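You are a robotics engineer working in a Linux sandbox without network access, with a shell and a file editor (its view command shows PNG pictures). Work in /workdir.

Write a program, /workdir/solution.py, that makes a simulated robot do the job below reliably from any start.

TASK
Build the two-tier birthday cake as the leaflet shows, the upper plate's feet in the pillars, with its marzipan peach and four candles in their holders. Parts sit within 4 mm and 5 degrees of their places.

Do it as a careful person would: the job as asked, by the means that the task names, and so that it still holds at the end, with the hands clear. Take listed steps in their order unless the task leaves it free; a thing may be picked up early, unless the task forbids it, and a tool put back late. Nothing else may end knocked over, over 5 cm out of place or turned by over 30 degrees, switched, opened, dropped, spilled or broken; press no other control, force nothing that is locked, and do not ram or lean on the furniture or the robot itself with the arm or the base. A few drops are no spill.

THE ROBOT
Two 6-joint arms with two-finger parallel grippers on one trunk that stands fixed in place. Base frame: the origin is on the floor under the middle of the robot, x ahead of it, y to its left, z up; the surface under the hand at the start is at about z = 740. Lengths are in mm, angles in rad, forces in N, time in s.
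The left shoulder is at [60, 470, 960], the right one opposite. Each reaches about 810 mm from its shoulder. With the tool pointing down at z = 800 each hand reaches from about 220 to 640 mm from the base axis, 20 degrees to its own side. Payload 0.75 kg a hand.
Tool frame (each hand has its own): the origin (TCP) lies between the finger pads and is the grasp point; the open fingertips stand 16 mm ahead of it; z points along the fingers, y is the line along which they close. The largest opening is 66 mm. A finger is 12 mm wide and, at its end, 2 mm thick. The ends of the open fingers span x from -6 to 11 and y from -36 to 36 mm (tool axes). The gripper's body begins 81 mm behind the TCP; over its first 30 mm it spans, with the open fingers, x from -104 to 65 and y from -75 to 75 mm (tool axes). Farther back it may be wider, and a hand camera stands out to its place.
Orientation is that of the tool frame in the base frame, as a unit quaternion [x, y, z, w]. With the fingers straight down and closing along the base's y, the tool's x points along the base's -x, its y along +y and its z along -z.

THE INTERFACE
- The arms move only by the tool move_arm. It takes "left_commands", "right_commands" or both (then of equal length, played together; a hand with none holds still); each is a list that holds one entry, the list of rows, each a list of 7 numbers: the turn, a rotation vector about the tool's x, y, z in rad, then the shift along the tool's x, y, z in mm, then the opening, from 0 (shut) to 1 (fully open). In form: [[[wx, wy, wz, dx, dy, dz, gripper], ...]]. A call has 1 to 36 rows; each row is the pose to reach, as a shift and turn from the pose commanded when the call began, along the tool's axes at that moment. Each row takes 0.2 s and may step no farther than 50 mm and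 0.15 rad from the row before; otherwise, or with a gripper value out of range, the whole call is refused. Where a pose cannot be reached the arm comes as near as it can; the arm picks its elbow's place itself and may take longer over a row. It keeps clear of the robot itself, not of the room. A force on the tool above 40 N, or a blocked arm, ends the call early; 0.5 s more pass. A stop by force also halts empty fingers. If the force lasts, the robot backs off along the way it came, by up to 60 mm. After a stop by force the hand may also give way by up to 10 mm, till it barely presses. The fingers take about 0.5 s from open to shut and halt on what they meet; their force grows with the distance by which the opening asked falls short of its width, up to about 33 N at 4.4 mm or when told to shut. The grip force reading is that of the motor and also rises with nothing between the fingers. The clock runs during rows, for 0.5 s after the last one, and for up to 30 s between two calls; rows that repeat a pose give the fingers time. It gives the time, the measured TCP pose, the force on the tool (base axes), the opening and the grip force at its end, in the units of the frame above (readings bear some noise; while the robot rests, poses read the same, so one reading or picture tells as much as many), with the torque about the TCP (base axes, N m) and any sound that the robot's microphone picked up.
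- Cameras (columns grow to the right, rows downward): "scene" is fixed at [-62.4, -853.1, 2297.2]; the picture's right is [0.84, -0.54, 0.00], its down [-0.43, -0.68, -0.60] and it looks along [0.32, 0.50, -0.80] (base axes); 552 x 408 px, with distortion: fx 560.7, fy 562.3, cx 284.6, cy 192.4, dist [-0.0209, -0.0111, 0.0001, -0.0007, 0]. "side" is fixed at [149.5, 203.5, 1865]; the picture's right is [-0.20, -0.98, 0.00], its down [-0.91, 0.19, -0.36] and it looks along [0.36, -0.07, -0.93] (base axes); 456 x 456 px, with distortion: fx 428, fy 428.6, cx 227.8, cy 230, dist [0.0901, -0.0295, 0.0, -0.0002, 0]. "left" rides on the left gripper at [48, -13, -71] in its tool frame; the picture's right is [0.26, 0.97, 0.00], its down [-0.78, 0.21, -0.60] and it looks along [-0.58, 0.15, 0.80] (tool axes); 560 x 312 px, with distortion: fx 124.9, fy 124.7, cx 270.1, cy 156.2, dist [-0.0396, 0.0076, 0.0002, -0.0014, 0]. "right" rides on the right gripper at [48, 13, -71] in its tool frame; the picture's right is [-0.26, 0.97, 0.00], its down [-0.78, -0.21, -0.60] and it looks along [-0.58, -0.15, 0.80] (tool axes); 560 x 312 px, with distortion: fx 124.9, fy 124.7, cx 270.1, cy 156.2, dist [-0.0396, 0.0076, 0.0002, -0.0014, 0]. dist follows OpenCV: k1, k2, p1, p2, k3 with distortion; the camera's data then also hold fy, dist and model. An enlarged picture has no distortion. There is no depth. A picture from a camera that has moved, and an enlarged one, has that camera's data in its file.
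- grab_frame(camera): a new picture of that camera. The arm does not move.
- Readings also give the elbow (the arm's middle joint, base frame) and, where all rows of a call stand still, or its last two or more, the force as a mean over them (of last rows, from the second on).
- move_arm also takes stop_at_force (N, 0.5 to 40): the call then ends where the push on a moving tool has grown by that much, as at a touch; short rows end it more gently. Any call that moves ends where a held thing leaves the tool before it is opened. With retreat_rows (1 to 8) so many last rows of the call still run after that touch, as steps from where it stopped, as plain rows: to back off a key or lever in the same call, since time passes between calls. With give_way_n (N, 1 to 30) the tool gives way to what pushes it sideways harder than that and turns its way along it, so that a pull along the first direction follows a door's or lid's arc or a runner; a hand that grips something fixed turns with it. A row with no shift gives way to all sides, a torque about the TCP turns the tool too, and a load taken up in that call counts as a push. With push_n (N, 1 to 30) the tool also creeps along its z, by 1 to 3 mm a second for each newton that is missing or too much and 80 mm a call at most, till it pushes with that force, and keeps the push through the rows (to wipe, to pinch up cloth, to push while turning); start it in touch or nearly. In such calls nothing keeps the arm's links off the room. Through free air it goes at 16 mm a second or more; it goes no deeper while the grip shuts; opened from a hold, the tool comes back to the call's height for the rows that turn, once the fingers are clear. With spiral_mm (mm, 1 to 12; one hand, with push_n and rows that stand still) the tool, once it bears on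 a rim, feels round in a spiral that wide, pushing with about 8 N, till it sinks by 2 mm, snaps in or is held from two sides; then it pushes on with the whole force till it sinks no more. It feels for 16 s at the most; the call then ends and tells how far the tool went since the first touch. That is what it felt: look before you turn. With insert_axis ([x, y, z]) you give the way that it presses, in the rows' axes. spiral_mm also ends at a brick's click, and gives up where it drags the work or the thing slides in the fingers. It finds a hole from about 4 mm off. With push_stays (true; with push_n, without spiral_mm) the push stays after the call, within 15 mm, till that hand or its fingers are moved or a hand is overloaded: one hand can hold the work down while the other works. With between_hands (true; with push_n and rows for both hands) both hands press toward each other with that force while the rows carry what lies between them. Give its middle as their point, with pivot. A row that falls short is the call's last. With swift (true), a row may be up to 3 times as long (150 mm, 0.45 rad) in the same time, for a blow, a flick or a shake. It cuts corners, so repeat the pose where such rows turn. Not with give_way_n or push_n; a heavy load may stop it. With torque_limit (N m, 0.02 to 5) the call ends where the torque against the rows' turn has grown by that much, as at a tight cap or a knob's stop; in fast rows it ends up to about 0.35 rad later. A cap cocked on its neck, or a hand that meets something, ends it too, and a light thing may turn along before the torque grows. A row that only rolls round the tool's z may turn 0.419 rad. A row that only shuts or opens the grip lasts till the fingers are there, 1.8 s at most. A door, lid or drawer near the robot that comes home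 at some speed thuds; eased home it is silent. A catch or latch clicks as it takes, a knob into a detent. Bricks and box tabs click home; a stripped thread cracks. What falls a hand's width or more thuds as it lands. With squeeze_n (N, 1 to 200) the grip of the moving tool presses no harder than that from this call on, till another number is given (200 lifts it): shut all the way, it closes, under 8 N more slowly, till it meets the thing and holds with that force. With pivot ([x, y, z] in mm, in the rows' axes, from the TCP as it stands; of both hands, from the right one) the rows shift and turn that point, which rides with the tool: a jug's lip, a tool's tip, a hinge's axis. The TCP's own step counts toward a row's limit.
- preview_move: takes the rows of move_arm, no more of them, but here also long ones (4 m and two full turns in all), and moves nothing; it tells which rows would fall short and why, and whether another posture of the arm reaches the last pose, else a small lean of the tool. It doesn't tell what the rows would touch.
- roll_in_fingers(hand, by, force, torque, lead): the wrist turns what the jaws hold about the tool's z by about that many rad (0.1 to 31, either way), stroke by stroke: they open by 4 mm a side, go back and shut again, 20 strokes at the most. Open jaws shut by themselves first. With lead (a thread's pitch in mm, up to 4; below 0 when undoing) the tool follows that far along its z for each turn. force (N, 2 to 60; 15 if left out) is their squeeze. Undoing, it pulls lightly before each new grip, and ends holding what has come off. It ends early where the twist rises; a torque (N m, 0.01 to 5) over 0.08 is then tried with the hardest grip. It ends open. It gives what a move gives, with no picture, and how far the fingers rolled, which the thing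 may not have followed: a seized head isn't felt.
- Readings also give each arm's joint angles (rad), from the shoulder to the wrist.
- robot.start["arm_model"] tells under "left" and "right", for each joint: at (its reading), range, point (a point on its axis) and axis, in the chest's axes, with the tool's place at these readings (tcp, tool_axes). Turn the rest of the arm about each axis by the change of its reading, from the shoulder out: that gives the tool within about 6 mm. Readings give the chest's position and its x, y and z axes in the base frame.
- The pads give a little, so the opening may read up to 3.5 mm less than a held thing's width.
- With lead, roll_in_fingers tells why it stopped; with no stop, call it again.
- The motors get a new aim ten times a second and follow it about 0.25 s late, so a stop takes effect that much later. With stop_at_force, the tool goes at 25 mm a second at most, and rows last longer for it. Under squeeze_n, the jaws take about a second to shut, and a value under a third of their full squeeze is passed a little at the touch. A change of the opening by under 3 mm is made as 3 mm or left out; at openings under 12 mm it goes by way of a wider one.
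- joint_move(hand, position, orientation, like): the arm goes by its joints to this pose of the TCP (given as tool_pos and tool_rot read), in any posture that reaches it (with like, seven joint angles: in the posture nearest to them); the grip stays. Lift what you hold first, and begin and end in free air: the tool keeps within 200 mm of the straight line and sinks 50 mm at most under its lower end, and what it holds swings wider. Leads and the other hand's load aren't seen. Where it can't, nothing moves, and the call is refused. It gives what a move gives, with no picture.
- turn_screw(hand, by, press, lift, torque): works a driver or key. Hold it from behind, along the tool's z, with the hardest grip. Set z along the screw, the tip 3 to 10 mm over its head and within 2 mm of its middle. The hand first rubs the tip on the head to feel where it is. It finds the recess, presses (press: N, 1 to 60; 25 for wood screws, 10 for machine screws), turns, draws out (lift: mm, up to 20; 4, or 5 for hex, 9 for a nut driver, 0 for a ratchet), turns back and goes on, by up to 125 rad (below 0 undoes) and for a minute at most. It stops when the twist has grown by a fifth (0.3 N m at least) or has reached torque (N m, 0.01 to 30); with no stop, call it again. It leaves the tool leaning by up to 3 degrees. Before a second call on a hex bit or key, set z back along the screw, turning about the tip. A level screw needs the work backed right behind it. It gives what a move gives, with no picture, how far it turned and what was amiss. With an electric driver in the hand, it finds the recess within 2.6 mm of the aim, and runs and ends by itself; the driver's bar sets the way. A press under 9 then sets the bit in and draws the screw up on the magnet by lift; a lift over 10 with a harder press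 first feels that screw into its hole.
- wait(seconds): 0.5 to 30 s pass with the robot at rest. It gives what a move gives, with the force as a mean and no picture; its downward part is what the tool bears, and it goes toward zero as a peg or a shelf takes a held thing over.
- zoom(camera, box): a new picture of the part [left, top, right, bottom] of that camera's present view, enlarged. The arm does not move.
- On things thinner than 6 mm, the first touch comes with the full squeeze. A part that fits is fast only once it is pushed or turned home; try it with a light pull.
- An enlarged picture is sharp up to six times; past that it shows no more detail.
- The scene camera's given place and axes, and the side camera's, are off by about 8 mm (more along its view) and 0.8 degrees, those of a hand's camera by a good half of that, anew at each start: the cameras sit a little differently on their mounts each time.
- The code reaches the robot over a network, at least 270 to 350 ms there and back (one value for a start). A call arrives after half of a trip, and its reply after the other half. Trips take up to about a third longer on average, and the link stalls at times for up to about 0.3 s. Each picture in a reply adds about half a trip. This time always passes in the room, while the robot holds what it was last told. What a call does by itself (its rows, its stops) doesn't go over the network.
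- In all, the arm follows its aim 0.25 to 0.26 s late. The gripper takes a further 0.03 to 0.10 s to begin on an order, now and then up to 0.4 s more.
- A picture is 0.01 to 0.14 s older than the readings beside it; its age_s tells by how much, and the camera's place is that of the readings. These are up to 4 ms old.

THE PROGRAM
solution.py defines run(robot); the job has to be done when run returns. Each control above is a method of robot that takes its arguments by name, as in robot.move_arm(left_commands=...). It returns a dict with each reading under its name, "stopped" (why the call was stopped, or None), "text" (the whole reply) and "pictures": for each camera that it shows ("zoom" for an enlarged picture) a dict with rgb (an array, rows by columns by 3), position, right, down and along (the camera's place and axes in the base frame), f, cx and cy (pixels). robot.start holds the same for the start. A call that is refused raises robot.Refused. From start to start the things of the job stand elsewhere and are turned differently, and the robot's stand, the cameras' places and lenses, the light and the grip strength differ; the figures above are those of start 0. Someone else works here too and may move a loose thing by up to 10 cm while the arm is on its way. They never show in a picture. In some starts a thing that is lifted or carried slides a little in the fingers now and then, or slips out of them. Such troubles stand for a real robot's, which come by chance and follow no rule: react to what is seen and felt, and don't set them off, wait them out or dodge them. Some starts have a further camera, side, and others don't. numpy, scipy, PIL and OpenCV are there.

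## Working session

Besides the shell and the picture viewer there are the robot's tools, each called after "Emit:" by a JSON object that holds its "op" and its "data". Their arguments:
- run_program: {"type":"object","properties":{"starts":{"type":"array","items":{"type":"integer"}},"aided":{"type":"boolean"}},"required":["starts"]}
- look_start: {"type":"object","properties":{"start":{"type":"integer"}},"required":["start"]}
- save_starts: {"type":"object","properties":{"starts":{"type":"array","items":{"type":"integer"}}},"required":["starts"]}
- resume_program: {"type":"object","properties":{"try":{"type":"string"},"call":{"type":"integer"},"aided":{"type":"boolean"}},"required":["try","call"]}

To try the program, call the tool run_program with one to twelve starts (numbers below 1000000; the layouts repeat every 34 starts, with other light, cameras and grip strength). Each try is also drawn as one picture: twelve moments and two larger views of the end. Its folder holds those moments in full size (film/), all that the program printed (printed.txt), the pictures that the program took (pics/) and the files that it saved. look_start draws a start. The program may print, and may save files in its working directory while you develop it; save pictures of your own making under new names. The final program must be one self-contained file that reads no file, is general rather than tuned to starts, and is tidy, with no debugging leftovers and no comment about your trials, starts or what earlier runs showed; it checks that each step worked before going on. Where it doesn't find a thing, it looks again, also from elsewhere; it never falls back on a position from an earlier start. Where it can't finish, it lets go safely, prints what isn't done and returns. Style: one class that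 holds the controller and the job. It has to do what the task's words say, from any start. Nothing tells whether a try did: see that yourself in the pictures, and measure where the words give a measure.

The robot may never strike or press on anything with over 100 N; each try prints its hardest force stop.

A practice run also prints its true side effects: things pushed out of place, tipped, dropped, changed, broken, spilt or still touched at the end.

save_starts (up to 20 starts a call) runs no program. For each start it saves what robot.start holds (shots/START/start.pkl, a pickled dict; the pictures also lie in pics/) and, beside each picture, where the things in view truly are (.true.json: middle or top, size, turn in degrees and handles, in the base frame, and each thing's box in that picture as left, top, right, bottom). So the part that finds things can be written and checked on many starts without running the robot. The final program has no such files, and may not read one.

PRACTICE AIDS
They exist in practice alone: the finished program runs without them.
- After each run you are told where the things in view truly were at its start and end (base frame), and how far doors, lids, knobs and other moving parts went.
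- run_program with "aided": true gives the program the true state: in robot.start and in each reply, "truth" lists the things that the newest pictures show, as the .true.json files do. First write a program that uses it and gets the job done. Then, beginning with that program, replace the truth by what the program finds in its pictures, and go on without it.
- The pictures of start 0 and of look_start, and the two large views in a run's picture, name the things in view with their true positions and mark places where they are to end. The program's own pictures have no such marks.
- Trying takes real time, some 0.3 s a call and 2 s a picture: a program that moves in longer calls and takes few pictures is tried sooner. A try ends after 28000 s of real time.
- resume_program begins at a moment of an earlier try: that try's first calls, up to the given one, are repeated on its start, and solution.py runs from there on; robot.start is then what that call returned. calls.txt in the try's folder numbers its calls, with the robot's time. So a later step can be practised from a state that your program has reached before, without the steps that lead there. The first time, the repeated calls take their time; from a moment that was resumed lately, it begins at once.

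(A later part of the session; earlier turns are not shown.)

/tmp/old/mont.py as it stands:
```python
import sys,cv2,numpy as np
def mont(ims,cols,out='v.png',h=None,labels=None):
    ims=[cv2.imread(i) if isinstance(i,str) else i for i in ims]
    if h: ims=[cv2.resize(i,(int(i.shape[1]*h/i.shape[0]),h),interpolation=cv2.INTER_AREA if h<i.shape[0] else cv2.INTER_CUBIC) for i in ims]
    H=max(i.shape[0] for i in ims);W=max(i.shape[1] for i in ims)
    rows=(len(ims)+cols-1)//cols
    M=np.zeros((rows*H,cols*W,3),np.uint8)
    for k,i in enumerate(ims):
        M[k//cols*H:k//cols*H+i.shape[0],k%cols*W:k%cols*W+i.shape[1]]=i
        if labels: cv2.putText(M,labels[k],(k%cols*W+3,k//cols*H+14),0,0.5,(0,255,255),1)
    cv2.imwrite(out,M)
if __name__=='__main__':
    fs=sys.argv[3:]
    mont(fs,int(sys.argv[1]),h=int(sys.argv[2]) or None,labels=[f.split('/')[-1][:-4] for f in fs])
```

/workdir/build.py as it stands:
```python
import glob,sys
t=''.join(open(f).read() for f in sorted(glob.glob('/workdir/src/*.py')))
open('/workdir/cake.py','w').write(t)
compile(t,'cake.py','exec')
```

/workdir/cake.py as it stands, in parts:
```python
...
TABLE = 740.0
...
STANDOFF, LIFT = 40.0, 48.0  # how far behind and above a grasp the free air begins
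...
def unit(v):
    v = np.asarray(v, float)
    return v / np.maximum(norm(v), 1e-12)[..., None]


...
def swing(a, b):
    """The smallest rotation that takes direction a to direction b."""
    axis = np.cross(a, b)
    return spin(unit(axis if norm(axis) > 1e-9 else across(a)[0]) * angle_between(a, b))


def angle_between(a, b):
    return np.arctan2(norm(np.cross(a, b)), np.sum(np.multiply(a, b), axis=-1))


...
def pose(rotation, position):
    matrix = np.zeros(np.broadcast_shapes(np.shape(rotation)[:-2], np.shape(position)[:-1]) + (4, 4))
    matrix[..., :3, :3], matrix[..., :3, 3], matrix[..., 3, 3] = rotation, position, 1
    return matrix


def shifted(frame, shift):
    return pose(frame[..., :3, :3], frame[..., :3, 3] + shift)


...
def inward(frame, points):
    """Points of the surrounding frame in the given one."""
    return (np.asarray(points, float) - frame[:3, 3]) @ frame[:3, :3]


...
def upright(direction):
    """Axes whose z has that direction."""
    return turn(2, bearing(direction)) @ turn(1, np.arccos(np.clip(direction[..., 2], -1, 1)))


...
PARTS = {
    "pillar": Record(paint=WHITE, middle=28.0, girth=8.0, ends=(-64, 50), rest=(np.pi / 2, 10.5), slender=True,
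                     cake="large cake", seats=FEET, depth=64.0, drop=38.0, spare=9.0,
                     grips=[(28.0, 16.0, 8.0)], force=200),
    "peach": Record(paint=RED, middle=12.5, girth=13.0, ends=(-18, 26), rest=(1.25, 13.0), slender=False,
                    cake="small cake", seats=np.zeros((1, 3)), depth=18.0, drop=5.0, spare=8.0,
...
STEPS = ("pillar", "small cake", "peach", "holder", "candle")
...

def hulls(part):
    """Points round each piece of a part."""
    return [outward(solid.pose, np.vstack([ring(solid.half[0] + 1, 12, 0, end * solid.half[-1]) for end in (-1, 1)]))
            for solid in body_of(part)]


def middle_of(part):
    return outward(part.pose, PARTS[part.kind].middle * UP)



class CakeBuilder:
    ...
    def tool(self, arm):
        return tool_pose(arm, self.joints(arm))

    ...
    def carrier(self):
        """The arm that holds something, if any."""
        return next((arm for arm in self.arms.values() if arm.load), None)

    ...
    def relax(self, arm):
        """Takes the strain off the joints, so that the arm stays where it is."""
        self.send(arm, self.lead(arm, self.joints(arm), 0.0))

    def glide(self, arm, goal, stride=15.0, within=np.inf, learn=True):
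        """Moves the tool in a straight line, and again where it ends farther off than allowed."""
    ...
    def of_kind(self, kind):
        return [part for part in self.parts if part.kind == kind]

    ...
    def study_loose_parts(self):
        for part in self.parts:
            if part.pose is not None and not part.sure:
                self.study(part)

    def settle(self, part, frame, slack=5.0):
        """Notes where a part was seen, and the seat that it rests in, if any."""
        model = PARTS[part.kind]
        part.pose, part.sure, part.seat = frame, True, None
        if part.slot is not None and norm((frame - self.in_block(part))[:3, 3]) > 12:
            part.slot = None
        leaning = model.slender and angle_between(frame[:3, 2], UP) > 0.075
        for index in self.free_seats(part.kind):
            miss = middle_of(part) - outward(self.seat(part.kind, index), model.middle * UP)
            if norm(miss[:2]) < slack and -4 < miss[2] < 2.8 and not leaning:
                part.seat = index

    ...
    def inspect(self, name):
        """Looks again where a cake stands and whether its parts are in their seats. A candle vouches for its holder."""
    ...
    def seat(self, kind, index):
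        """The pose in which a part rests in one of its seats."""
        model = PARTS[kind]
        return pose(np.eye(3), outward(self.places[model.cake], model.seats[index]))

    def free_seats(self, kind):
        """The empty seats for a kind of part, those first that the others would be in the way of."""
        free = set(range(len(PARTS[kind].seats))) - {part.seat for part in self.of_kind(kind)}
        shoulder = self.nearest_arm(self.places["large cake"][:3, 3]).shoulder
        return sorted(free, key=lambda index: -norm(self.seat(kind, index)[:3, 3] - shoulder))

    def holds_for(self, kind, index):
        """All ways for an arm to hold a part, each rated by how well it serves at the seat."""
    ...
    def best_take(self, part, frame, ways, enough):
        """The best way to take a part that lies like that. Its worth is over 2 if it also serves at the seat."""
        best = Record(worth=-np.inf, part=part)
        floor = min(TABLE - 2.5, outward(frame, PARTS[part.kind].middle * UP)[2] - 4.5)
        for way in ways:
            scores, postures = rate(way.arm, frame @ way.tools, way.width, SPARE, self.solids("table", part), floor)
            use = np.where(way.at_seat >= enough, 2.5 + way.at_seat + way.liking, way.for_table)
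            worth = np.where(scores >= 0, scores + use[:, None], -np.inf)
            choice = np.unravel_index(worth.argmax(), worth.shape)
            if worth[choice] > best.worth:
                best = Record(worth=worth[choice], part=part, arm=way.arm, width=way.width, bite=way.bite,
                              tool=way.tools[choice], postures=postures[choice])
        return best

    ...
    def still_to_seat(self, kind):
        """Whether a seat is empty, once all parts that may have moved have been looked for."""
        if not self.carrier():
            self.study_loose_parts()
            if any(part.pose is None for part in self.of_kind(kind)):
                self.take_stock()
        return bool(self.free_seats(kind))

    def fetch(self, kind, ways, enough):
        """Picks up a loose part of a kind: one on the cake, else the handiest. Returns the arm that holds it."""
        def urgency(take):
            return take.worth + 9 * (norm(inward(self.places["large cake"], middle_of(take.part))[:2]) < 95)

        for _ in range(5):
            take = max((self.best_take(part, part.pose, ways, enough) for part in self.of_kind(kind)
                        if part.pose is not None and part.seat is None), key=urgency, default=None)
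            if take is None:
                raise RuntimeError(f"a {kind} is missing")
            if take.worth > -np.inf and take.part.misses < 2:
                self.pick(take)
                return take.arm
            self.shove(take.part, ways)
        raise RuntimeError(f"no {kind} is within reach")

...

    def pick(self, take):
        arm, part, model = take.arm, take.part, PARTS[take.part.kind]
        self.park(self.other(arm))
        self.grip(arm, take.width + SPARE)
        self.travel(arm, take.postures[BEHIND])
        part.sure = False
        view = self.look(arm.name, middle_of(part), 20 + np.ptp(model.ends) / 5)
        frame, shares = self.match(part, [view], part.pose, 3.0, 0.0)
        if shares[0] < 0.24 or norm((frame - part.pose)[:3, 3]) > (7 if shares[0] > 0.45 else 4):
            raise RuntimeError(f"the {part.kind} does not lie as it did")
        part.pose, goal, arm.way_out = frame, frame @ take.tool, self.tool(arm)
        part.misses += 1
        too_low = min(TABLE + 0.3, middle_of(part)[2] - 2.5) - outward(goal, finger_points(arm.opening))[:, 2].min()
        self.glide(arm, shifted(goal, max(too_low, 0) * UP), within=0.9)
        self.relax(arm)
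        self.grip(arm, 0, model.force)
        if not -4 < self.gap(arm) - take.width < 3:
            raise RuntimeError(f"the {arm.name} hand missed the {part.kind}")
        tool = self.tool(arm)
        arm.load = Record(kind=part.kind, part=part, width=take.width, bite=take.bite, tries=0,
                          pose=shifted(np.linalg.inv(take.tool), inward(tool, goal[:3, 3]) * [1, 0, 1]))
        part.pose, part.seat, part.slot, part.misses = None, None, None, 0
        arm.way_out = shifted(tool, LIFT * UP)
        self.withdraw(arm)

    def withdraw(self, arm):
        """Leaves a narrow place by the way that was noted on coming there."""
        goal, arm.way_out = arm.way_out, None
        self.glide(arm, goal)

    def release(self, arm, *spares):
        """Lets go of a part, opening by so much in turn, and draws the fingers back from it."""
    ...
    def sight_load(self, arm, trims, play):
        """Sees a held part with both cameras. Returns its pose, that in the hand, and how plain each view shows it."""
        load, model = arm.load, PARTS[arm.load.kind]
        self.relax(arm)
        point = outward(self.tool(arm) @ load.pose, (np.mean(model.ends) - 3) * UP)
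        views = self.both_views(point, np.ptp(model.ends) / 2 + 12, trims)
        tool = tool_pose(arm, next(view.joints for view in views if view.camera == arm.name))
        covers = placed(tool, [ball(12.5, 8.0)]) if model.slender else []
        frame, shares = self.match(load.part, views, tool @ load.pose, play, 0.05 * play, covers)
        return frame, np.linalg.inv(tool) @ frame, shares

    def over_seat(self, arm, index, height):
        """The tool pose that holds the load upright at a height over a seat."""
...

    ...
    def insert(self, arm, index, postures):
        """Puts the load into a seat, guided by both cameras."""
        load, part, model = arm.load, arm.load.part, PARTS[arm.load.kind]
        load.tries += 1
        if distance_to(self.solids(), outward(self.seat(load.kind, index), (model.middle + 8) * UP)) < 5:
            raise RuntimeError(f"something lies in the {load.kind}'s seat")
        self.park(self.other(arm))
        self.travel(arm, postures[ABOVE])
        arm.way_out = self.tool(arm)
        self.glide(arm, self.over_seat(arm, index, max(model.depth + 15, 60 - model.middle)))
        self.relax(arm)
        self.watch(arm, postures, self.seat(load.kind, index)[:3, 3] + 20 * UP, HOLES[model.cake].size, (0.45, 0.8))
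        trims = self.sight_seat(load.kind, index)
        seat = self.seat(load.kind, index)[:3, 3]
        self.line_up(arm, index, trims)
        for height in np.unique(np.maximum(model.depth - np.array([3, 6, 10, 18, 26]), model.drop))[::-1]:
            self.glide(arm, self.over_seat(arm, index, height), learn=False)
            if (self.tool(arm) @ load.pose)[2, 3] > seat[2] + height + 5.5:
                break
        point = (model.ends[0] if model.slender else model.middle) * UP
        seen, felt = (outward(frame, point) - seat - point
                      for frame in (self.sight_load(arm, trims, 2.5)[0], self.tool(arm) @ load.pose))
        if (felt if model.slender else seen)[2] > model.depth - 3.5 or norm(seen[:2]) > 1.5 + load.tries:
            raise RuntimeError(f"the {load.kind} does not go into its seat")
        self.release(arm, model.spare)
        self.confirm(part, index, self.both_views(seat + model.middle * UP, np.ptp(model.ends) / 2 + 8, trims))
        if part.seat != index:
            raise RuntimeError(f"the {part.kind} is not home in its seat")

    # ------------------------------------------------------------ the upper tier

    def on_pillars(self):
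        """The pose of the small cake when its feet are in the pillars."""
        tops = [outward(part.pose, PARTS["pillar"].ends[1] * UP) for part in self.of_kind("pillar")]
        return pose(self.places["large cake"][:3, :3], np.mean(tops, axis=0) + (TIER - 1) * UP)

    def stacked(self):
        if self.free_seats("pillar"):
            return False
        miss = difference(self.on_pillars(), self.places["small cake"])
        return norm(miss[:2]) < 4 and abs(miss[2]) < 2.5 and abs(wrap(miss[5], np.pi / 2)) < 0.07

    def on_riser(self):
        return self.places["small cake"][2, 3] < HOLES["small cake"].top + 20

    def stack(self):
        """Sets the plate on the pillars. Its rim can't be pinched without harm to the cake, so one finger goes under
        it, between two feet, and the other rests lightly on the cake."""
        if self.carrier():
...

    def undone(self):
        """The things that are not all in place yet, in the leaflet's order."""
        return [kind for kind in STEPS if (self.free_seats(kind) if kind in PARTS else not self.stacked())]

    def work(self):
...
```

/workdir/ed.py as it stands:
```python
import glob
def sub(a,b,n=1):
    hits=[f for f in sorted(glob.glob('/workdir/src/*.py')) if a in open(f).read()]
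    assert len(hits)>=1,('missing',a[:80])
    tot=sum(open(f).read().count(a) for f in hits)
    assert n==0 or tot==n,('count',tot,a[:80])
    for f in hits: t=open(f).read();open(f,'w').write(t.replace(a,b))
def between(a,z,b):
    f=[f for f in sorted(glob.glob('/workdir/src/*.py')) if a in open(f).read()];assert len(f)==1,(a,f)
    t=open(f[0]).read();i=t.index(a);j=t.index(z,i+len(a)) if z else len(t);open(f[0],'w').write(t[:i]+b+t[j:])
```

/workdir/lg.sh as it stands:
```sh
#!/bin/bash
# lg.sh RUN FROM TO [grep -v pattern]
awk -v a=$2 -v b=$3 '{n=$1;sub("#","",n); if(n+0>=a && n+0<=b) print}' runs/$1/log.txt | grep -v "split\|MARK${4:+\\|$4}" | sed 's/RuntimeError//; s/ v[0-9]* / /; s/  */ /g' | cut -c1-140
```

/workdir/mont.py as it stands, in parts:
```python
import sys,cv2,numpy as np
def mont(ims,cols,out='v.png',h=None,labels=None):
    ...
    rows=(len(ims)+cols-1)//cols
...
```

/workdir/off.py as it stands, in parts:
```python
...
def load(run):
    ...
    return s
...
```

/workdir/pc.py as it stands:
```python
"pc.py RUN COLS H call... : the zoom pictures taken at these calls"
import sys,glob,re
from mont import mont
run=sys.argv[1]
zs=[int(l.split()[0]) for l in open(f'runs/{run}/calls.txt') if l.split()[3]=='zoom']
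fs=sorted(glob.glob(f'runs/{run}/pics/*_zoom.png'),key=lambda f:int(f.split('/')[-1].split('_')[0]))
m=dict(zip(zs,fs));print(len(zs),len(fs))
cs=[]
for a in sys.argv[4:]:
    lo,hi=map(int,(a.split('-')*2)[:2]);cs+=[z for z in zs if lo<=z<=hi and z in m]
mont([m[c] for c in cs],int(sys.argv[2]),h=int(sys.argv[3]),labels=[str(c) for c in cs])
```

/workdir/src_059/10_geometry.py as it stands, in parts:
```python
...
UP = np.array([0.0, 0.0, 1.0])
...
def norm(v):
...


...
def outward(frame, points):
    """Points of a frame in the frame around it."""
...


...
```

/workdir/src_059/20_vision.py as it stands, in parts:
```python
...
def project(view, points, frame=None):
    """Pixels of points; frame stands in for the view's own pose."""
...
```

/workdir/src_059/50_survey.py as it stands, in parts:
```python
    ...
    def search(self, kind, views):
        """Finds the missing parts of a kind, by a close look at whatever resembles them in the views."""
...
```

View /workdir/v.png

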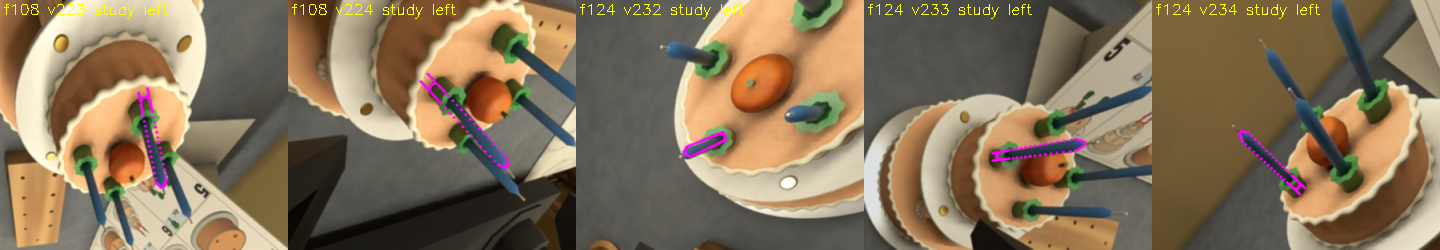

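```bash
cd /workdir && cat > cs.py <<'E'
import re,glob,numpy as np,sys
np.set_printoptions(precision=1,suppress=True,linewidth=200)
kind=sys.argv[1];num=lambda t:np.array(re.findall(r'-?\d+\.?\d*(?:e[-+]?\d+)?',t),float)
first=[];later=[];ev=[]
for f in sorted(glob.glob('runs/05[01359]_*/log.txt')+glob.glob('runs/06*/log.txt')):
    if '055_start123' in f or 'start82' in f: continue
    cur=None
    for l in open(f):
        if 'INSERT' in l: cur=dict(run=f[5:-8],n=l.split()[0],loads=[],ats=[],head=l.split()[6],idx=l.split()[4],seat=num(l.split('[')[1])) if kind in l else None
        if f'confirm {kind}' in l:
            d=num(l.split(' d ')[1]);t=float(re.search(r' t([\d.]+)@',l)[1])
            (first if cur else later).append((np.hypot(*d[:2]),t,f[5:-8],l.split()[0]))
            if cur: cur['ok']=True;ev.append(cur);cur=None
        if not cur: continue
        if 'seat slid' in l: v=num(l.split('slid')[1]);cur['seat'][:2]+=v[:2];cur['trim']=np.array([np.linalg.norm(v[2:5]),np.linalg.norm(v[5:8])]);cur['ss']=v[8:]
        if 'sight_load' in l: p=l.split('[');cur['loads'].append((num(p[1])[:3]-cur['seat'],num(p[1])[3],num(p[2]),num(p[3])))
        if '  at ' in l: cur['ats'].append(num(l.split('[')[1])[:3])
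        if 'SETBACK' in l:
            if 'does not go' in l: cur['ok']=False;ev.append(cur)
            cur=None
for n,A in (('first',first),('later',later)):
    d=np.array([a[0] for a in A]);print(n,len(d),np.percentile(d,[50,90,97]),[(round(float(a[0]),1),*a[1:]) for a in A if a[0]>2.0])
print('inserts',len(ev),'bad',sum(not e['ok'] for e in ev))
G=[e for e in ev if e['ok']]
print('good: tilt at line-up',np.percentile([e['loads'][-2][1] for e in G],[50,90,97]),'at check',np.percentile([e['loads'][-1][1] for e in G],[50,90,97]),'last z miss',np.percentile([e['ats'][-1][2] for e in G],[50,90,97]),'trim',np.percentile([e['trim'].max() for e in G],[50,90,97]))
for e in ev:
    if not e['ok']: a,b=e['loads'][-2:];print(e['run'],e['n'],'i',e['idx'],'h',e['head'],'trim',e['trim'],'| t',a[1],a[2],'d',a[3],'| at',e['ats'][0],e['ats'][-1],'|',b[0],'t',b[1],b[2])
E
python3 cs.py candle | sed 's/  */ /g'
```

```text
first 135 [0.6 1.1 1.6] [(5.1, 6.0, '053_start113', '#1536'), (4.2, 6.8, '059_start129', '#2441'), (3.0, 7.5, '059_start129', '#2628'), (3.3, 4.5, '059_start132', '#1342')]
later 167 [0.7 1.5 3.3] [(2.1, 0.0, '053_start102', '#1446'), (4.9, 0.0, '053_start113', '#1559'), (4.9, 0.0, '059_start129', '#2470'), (2.1, 0.0, '059_start130', '#1348'), (3.6, 0.0, '059_start132', '#1423'), (3.6, 0.0, '059_start132', '#1435'), (4.0, 0.0, '059_start132', '#1455'), (3.3, 0.0, '059_start132', '#1476')]
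inserts 144 bad 9
good: tilt at line-up [0.9 1.7 2.5] at check [0.9 1.9 3. ] last z miss [0.1 1.9 2.5] trim [0.6 1.2 1.5]
050_start71 #1105 i 2 h 18 trim [0.4 0.3] | t 1.1 [0.4 0.5] d [-0.4 -0.4 -0.3] | at [0.6 0. 0.7] [-0.3 1. 0.8] | [-1.3 1.1 43.5] t 2.0 [0.5 0.5]
051_start87 #1142 i 0 h 30 trim [0.1 0.5] | t 1.4 [0.5 0.5] d [-0.2 0. 0.8] | at [ 1.8 -0.8 2.5] [ 0.9 -0.3 5.8] | [ 1.6 -0.9 48.8] t 0.7 [0.6 0.5]
053_start108 #1373 i 1 h 24 trim [0. 0.1] | t 1.6 [0.4 0.4] d [ 0.7 -0.6 1.3] | at [-0.8 0.3 -0.3] [-0.1 -0.7 0.4] | [ 1.8 -3. 36.7] t 11.5 [0.6 0.3]
053_start113 #1436 i 0 h 12 trim [1.1 0.3] | t 1.0 [0.3 0.4] d [-0.5 -0.1 0.2] | at [ 1.1 -1.2 3.9] [ 1.3 -1.4 3.7] | [ 2.4 -1.1 45.5] t 1.7 [0.6 0.6]
055_start122 #1251 i 1 h 36 trim [0.2 0.5] | t 1.0 [0.4 0.5] d [ 0.3 0.2 -0.2] | at [-0.1 -0. 2.8] [0.5 0.4 3.4] | [-0.9 -0.3 46.2] t 3.2 [0.5 0.6]
059_start129 #2520 i 1 h -96 trim [0. 0.2] | t 0.5 [0.2 0.5] d [-0.1 0.1 0.5] | at [0.8 0.1 3.2] [ 0.9 -0.6 6.6] | [ 0.7 -0.4 43.9] t 1.2 [0.3 0.6]
059_start134 #1251 i 2 h 36 trim [0.6 0.2] | t 2.3 [0.4 0.4] d [-0.3 -0.2 -0.6] | at [ 0.4 -0.4 0.9] [ 0.5 -0.2 0.7] | [-0.1 -0.2 42.8] t 4.1 [0.5 0.6]
059_start137 #1277 i 0 h 0 trim [0. 0.6] | t 1.0 [0.5 0.5] d [-0.1 -0.6 0.9] | at [0.2 0.2 0.8] [ 0.1 0.1 -0.1] | [-1.6 0.6 41.5] t 7.1 [0.5 0.5]
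059_start139 #958 i 0 h 12 trim [0.4 0.5] | t 0.0 [0.5 0.4] d [-0.2 -0.2 -0.2] | at [-0.1 0.3 0.8] [ 0. -0. -1.6] | [-0.4 -0.8 36.2] t 5.4 [0.5 0.3]
```

```bash
cd /workdir && (./lg.sh 059_start129 2395 2459 "FORCE\|track"; echo; ./lg.sh 059_start129 2490 2560 "FORCE\|track\|confirm\|study"; echo; ./lg.sh 059_start129 2575 2639 "FORCE\|track\|confirm [hp]") | cut -c1-118; python3 - <<'E'
from off import *
import re
ims=[];lab=[]
for run,n in (('059_start129','#2441'),('059_start129','#2628'),('059_start132','#1342')):
    s=load(run);l=[l for l in open(f'runs/{run}/log.txt') if l.startswith(n+' ') and 'confirm' in l][0];i=int(re.search(r' f(\d+) ',l)[1])
    for j in s.fits[i-1][1]+s.fits[i][1]:
        v=s.views[j];c=int(np.clip(project(v,outward(s.fits[i][2],20*UP))[0],170,390));ims.append(v.rgb[:,c-170:c+170,::-1].astype(np.uint8).copy());lab.append(f'{n} {v.tag} {v.camera}')
mont(ims,4,h=300,labels=lab)
E
```

```text
#2395 f349 pick candle [516.2, -245.6, 786.1] t0.0@-0 [0.81] d [0.1 0.2 0.1]
#2399 at [-0.1 -0.8 -0.2] 0.3
#2406 gap 4.6 22.0
#2406 INSERT candle 1 head 18 [531.2 68.65 922.67] [ 1.05 0.84 0.91 -1.18 0.74 1.37]
#2418 seat slid [0.8 0.4] trims [ 0.1 -0.2 0.3] [-0.3 -0. -0.4] [0.41 0.35]
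#2423 f350 sight_load candle [530.9, 69.3, 988.0] t0.6@72 [0.44 0.45] d [-0.9 -0.1 0.4]
#2429 at [-0.1 0.9 1.8] 0.3
#2430 at [-0.3 0.7 0.6] 0.2
#2431 at [-0. 0.7 0.8] 0.1
#2434 f351 sight_load candle [532.1, 70.4, 963.6] t0.9@-55 [0.55 0.52] d [-0.2 0.1 -2.2]
#2434 release [531.3, 70.1, 925.5] t0.3@2
#2441 f352 confirm candle [532.3, 73.3, 959.5] t6.8@71 [0.62 0.69] d [ 0.3 4.2 -3.2]
#2454 f353 study candle [531.4, 73.2, 961.0] t10.3@57 [0.38 0.66] d [-0.9 -0. 1.5]
#2454 f354 study candle [530.3, 72.5, 961.7] t14.3@50 [0.28 0.57] d [ 0.1 -0. -0. ]
#2459 f355 study candle [532.0, 73.3, 961.5] t8.7@69 [0.39 0.63 0.5 ] d [-0.3 0. 2. ]
#2459 f356 study candle [533.8, 74.6, 961.8] t5.4@145 [0.26 0.68 0.56] d [-0.1 0. 0.1]
#2459 SETBACK ('the candle is not home in its seat') ['fill', 'insert']

#2497 PICK candle left [533.3, 74.7, 961.7] t5.5@135 worth 3.51 w6.0 slope 32 inpart 35 head -99 camup True
#2508 f365 pick candle [532.8, 75.1, 961.5] t5.5@135 [0.35] d [-0.4 0.3 -0.1]
#2513 at [-0.5 -0.2 -0.5] 0.3
#2520 gap 4.6 22.3
#2520 INSERT candle 1 head -96 [531.69 68.52 922.62] [0.43 0.77 0.96 1.02 1.25 1.67]
#2533 seat slid [0.5 0.5] trims [0. 0. 0.] [-0.1 -0. -0.2] [0.23 0.42]
#2538 f366 sight_load candle [529.8, 68.2, 990.8] t13.3@13 [0.25 0.52] d [-3. -1. 3.6]
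#2544 f367 sight_load candle [534.0, 68.6, 990.7] t7.0@174 [0.25 0.46] d [ 2. -0.5 0.3]
#2549 f368 sight_load candle [532.7, 69.6, 988.3] t0.5@21 [0.25 0.49] d [-0.1 0.1 0.5]
#2555 at [0.8 0.1 3.2] 0.5
#2556 at [ 0.6 -0.1 4.6] 0.5
#2557 at [ 0.9 -0.6 6.6] 0.5
#2560 f369 sight_load candle [532.9, 68.6, 966.5] t1.2@47 [0.27 0.59] d [-0.3 0.4 -5.3]
#2560 SETBACK ('the candle does not go into its seat') ['fill', 'insert']

#2579 f370 confirm candle [531.8, 5.3, 962.1] t0.0@0 [0.29 0.71] d [-1. -0.3 -0.5]
#2579 f371 confirm candle [563.2, 37.8, 962.2] t0.0@0 [0.4 0.72] d [-0.4 0.9 -0.4]
#2579 INSERT candle 1 head -96 [532.33 67.56 922.68] [0.44 0.78 0.91 0.93 1.26 1.61]
#2599 seat slid [0.4 0.3] trims [-0. 0.2 -0.1] [-0. -0. -0.] [0.3 0.39]
#2604 f375 sight_load candle [533.2, 67.7, 986.0] t2.4@97 [0.26 0.5 ] d [ 0.2 0. -2.4]
#2609 f376 sight_load candle [532.2, 67.1, 989.2] t0.4@163 [0.23 0.52] d [-0.4 -0.5 0.9]
#2616 at [ 0.4 -0.7 0.5] 0.6
#2617 at [ 0. -0.4 1.3] 0.3
#2618 at [-0.2 -0.6 3.5] 0.2
#2621 f377 sight_load candle [532.8, 67.0, 965.4] t1.4@8 [0.27 0.56] d [ 0. 0.1 -4.1]
#2621 release [532.6, 67.0, 929.0] t0.3@60
#2628 f378 confirm candle [529.7, 67.4, 957.6] t7.5@-44 [0.24 0.12] d [-3. -0.4 -5.1]
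#2639 f379 study candle [526.8, 63.4, 939.7] t84.4@47 [0.62 0.5 ] d [ -2.9 -4. -17.9]
#2639 f380 study candle [519.1, 54.7, 936.6] t91.2@46 [0.73 0.76] d [ 0. -0. 0.]
#2639 SETBACK ('the candle is not home in its seat') ['fill', 'insert']bash: 15303 Killed                     python3 - <<'E'
from off import *
import re
ims=[];lab=[]
for run,n in (('059_start129','#2441'),('059_start129','#2628'),('059_start132','#1342')):
    s=load(run);l=[l for l in open(f'runs/{run}/log.txt') if l.startswith(n+' ') and 'confirm' in l][0];i=int(re.search(r' f(\d+) ',l)[1])
    for j in s.fits[i-1][1]+s.fits[i][1]:
        v=s.views[j];c=int(np.clip(project(v,outward(s.fits[i][2],20*UP))[0],170,390));ims.append(v.rgb[:,c-170:c+170,::-1].astype(np.uint8).copy());lab.append(f'{n} {v.tag} {v.camera}')
mont(ims,4,h=300,labels=lab)
E
```

View /workdir/v.png

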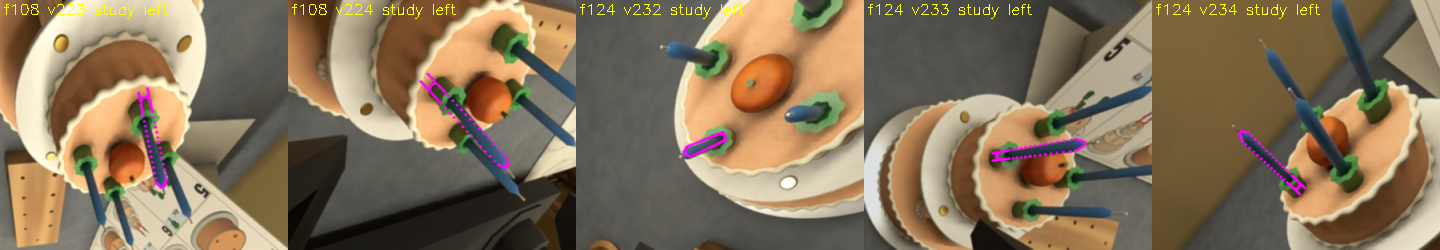

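```bash
cd /workdir && python3 pc.py 059_start129 4 200 2433-2441 2559-2560 2620-2621 && cp v.png v1.png && python3 pc.py 059_start132 4 200 1334-1342 && python3 -c "
import cv2,numpy as np
cv2.imwrite('v.png',np.vstack([cv2.imread('v1.png'),cv2.imread('v.png')]))"
```

```text
521 521
235 235
```

View /workdir/v.png

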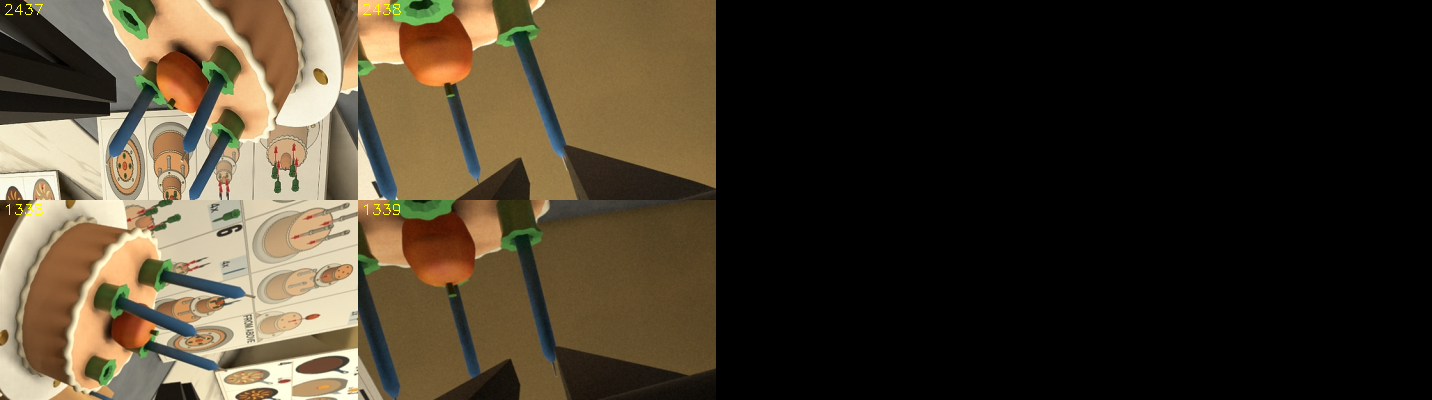

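```bash
cd /workdir && python3 pc.py 059_start129 3 280 2430-2431 2438 2552-2560 2612-2619
```

```text
521 521
```

View /workdir/v.png

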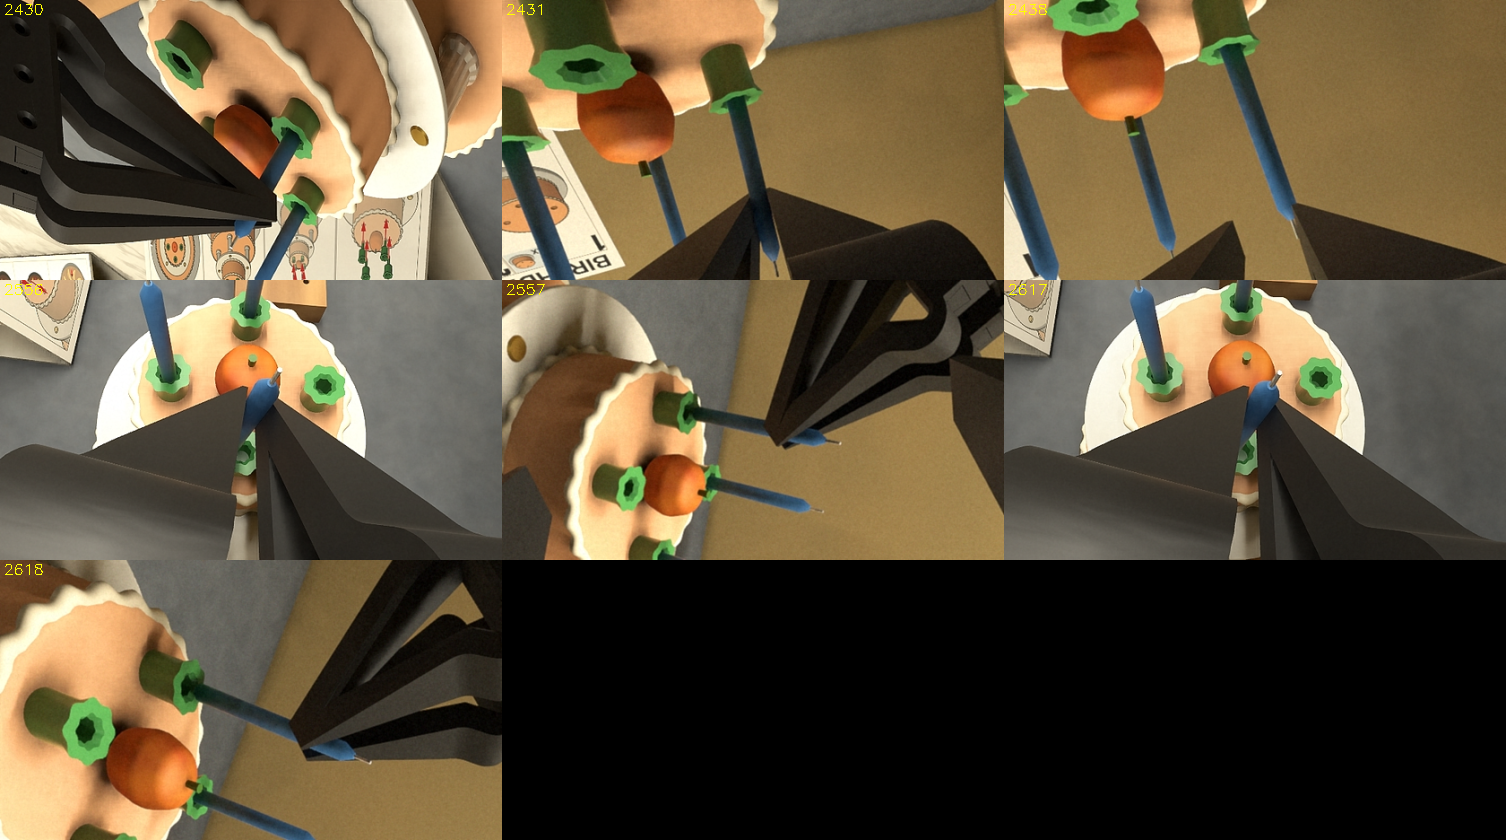

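```bash
cd /workdir
for f in runs/05[01359]_*/log.txt; do awk -v f=${f:5:12} '/PICK/{on=($0~/candle/&&$0~/camup True/); if(on) printf "\n%s %s %s sl%s:", f,$1,$5,$14} on&&/sight_load/{printf " %s%s%s", $9,$10,$11} on&&/INSERT/{printf " h%s",$7} on&&/SETBACK/{printf " SETBACK"}' $f; done | grep " h" | cut -c1-150
```

```text
059_start129 #2497 left sl32: h-96 t13.3@13[0.250.52] t7.0@174[0.250.46] t0.5@21[0.250.49] t1.2@47[0.270.59] SETBACK h-96 t2.4@97[0.260.5 t0.4@163[0.2
```

```bash
cd /workdir && python3 - <<'E'
from ed import *
sub('''def hulls(part):''','''def floor_at(kind, frame):
    """How low the fingers may go at a part. Where that is seen to lie high, the table is met early too."""
    height = outward(frame, PARTS[kind].middle * UP)[2]
    return min(np.clip(height - PARTS[kind].rest[1], TABLE, TABLE + 4) + 0.3, height - 2.5)


def hulls(part):''')
sub('''        floor = min(TABLE - 2.5, outward(frame, PARTS[part.kind].middle * UP)[2] - 4.5)
''','''        floor = floor_at(part.kind, frame) - 2.8
''')
sub('''too_low = min(TABLE + 0.3, middle_of(part)[2] - 2.5) - outward''','''too_low = floor_at(part.kind, frame) - outward''')
sub('''        """Notes where a part was seen, and the seat that it rests in, if any."""
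        model = PARTS[part.kind]
''','''        """Notes where a part was seen, and the seat that it rests in, if any. A candle may lean in its holder."""
        model, slack = PARTS[part.kind], 6.5 if part.kind == "candle" else slack
''')
sub('''        leaning = model.slender and angle_between(frame[:3, 2], UP) > 0.075''','''        askew = part.kind == "pillar" and angle_between(frame[:3, 2], UP) > 0.075''')
sub('''< 2.8 and not leaning:''','''< 2.8 and not askew:''')
sub('''        """Whether a seat is empty, once all parts that may have moved have been looked for."""
        if not self.carrier():
            self.study_loose_parts()
''','''        """Whether a seat is empty, once all parts that may have moved have been seen to."""
        if not self.carrier():
            self.study_loose_parts()
            if self.leaning():
                self.straighten(self.leaning()[0])
''')
sub('''                self.pick(take)
                return take.arm''','''                self.pick(take)
                self.withdraw(take.arm)
                return take.arm''')
sub('''    def pick(self, take):
''','''    def pick(self, take):
        """Takes hold of a part, after a last look at it."""
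''')
sub('''        arm.way_out = shifted(tool, LIFT * UP)
        self.withdraw(arm)
''','''        arm.way_out = shifted(tool, LIFT * UP)
''')
sub('''        return frame, np.linalg.inv(tool) @ frame, shares''','''        if load.kind == "candle" and load.pose[0, 2] > 0:  # the fingers hide its foot, but keep it in their plane
            axes = swing(frame[:3, 2], tool[:3, :3] @ (frame[:3, 2] @ tool[:3, :3] * [1, 0, 1])) @ frame[:3, :3]
            frame = pose(axes, outward(frame, 52 * UP) - 52 * axes[:, 2])
        return frame, np.linalg.inv(tool) @ frame, shares''')
sub('''point = (model.ends[0] if model.slender''','''point = (model.ends[0] + 18 if model.slender''')
sub('''            raise RuntimeError(f"the {part.kind} is not home in its seat")
''','''            raise RuntimeError(f"the {part.kind} is not home in its seat")

    def leaning(self):
        """The candles that are in their holders, but not upright."""
        return [part for part in self.of_kind("candle")
                if part.seat is not None and norm(inward(self.seat("candle", part.seat), middle_of(part))[:2]) > 2.5]

    def straighten(self, part):
        """Stands a leaning candle upright without drawing it out."""
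        model, index = PARTS[part.kind], part.seat
        foot = self.seat(part.kind, index)[:3, 3]
        part.pose = pose(upright(unit(middle_of(part) - foot)), foot)
        take = self.best_take(part, part.pose, self.holds_for(part.kind, index), -np.inf)
        if take.worth == -np.inf:
            raise RuntimeError(f"no hand can get at the leaning {part.kind}")
        self.pick(take)
        self.glide(take.arm, self.over_seat(take.arm, index, 0.5), within=0.9)
        self.relax(take.arm)
        self.release(take.arm, model.spare)
        self.inspect(model.cake)
''')
sub('''    def undone(self):
        """The things that are not all in place yet, in the leaflet's order."""
        return [kind for kind in STEPS if (self.free_seats(kind) if kind in PARTS else not self.stacked())]
''','''    def done(self, kind):
        if kind not in PARTS:
            return self.stacked()
        return not self.free_seats(kind) and not (kind == "candle" and self.leaning())

    def undone(self):
        """The things that are not all in place yet, in the leaflet's order."""
        return [kind for kind in STEPS if not self.done(kind)]
''')
E
python3 build.py; awk 'length>120' cake.py; cat plan.py | head -40; ./lg.sh 059_start129 280 1400 "FORCE\|  at \|study\|confirm\|gap" | cut -c1-120 | head -30
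```

```text
from sim import *
class Fake(CakeBuilder):
    def joints(s,arm,p=None): return arm.command
    def gap(s,arm): return arm.load.width if arm.load else getattr(s,'w',0) if arm.opening==0 else arm.opening
    def grip(s,arm,o,f=0): arm.opening=o
    def relax(s,arm): pass
    def step(s,arm,q,learn=True): arm.command=q
    def travel(s,arm,q): arm.command=q
    def look(s,*a): pass
    def watch(s,*a): pass
    def find_block(s,*a): pass
    def close_views(s,*a): yield []
    def match(s,part,v,g,*a): return g,np.ones(2)
    def study(s,part): part.sure=True
    def sight_seat(s,*a): return 0,0
    def sight_load(s,arm,*a): return s.tool(arm)@arm.load.pose,arm.load.pose,np.ones(2)
    def both_views(s,*a): pass
    def pick(s,t): s.w=t.width;s.out+=f' {t.part.kind[:2]}{t.arm.name[0].upper()}{t.worth:.1f}'+(f'w{t.width:.0f}' if t.width in(4.6,31) else '');super().pick(t)
    def shove(s,p,w):
        o=p.pose;super().shove(p,w);s.out+=f' PUSH{(p.pose-o)[:2,3].round()}'
    def insert(s,arm,i,Q):
        sc=s.best_put(arm,shifted(s.seat(arm.load.kind,i),PARTS[arm.load.kind].drop*UP))[0];s.out+='' if sc>.7 else f'({sc:.1f})';super().insert(arm,i,Q)
def fake(k):
    s=Fake.__new__(Fake);s.__dict__.update(pickle.load(open('/workdir/runs/044_start59/m235.pkl','rb')));s.out=''
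    for p in s.parts: p.misses=0
    P,T=world(k);P['riser']=P['small cake'];P['leaflet']=pose(np.eye(3),[max(P['candle block'][0,3]+190,P['large cake'][0,3]+145),-170,740]);s.places=P
    pc=pickle.load(open(f'/workdir/shots/{k}/start.pkl','rb'))['pictures']['scene'];v=as_view('scene',pc,stated_pose(pc))
    F=s.spot('leaflet',OUTLINES['leaflet'],[v],TABLE,[0.0]);s.leaf=F[:3,3].round()
    if norm(F[:3,3]-P['leaflet'][:3,3])<150: P['leaflet']=pose(np.eye(3),F[:3,3])
    for n,b in BLOCKS.items():
        for p in s.of_kind(b.kind): p.pose=P[n]@pose(np.eye(3),b.places[p.slot])
    for kind,n,mid in(('holder','candle holder',-2.5),('peach','marzipan peach',4)):
        L=[t for t in T if t['name']==n]
        for i,p in enumerate(s.of_kind(kind)):
            if i<len(L): t=L[i];A=turn(2,R(t['yaw']-90))@turn(1,R(t.get('tilt',90)));p.pose=pose(A,t['centre']-mid*A[:,2])
            else: p.pose=pose(turn(1,1.57),[300,-100*i,748]);s.out+=' ?'
    return s
if __name__=='__main__':
  for k in map(int,sys.argv[1:]):
    s=fake(k);t0=time.time()
#280 INSERT pillar 1 head -66 [575.85 -4.12 822. ] [ 0.6 0.88 1.13 1.5 0.53 -1.64]
#280 MOVED ['large cake']
#299 seat slid [ 10.8 -17. ] trims [-2.5 3.7 -4. ] [0. 0. 0.] [0.27 0.2 ]
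#305 f17 sight_load pillar [538.1, -62.9, 930.5] t0.4@-63 [0.64 0.58] d [ 0.6 -1.3 -0.7]
#317 f18 sight_load pillar [537.3, -61.0, 886.3] t0.1@180 [0.71 0.58] d [-0. 0.4 -0.5]
#317 release [537.0, -61.3, 859.1] t0.2@-32
#345 SETBACK ('the pillar is not home in its seat') ['fill', 'insert']
#355 track large cake [0. 0. 0. 0.] [0.22 0.11]
#381 track large cake [ 49.25 71.83 0. -17.3 ] [0.81 0.93]
#381 f26 inspect pillar [575.7, -5.4, 856.5] t0.0@0 [0.22 0.19] d [-0.1 -1. 6.5]
#381 f27 inspect pillar [577.0, 83.7, 848.1] t0.0@0 [0.25 0.11] d [ 2.1 3.2 -1.9]
#381 f28 inspect pillar [486.9, -7.3, 851.1] t0.0@0 [0.24 0.07] d [-4.1 -1.9 1.1]
#381 f29 inspect pillar [491.5, 81.8, 853.6] t0.0@0 [0.09 0.23] d [1.5 2.3 3.6]
#601 PICK pillar left [437.7, 219.9, 838.0] t0.0@0 worth 4.56 w16.0 slope 25 inpart 25 head -6 camup False
#609 f78 pick pillar [437.7, 220.6, 838.1] t0.0@0 [0.5] d [0. 0.8 0.1]
#621 INSERT pillar 1 head -66 [575.8 -4.38 822. ] [ 0.59 0.88 1.13 1.5 0.53 -1.65]
#633 seat slid [-0.3 -0.6] trims [0. 0. 0.] [0.1 0.1 0.2] [0.31 0.73]
#638 f79 sight_load pillar [576.1, -4.9, 929.2] t1.0@-45 [0.71 0.71] d [ 0.4 -0.5 0.3]
#652 f80 sight_load pillar [576.6, -4.2, 888.1] t0.8@-66 [0.71 0.64] d [ 0.5 0.1 -0.9]
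#652 release [576.0, -4.4, 861.1] t0.3@-165
#857 PICK pillar left [452.8, 269.1, 838.0] t0.0@0 worth 4.59 w16.0 slope 25 inpart 25 head 53 camup False
#866 f130 pick pillar [452.4, 269.3, 837.7] t0.0@0 [0.53] d [-0.4 0.2 -0.3]
#882 INSERT pillar 2 head -78 [574.56 79.9 822. ] [ 0.4 0.82 1.23 1.44 0.88 -1.8 ]
#895 seat slid [0.3 0.8] trims [ 0.1 -0.3 0.2] [0. 0. 0.] [0.54 0.8 ]
#900 f131 sight_load pillar [575.1, 79.3, 932.6] t1.2@44 [0.79 0.68] d [-0. -1.6 1.1]
#905 f132 sight_load pillar [574.4, 81.2, 927.4] t0.6@-115 [0.7 0.68] d [-0.1 -0.1 -0.1]
#922 f133 sight_load pillar [575.5, 80.6, 889.0] t1.0@32 [0.79 0.65] d [1. 0.1 1. ]
#922 release [574.5, 80.2, 860.2] t0.1@47
#1122 PICK pillar left [405.4, 285.0, 838.0] t0.0@0 worth 4.59 w16.0 slope 25 inpart 25 head 23 camup False
#1132 f181 pick pillar [405.1, 285.7, 838.1] t0.0@0 [0.62] d [-0.3 0.6 0.1]
```

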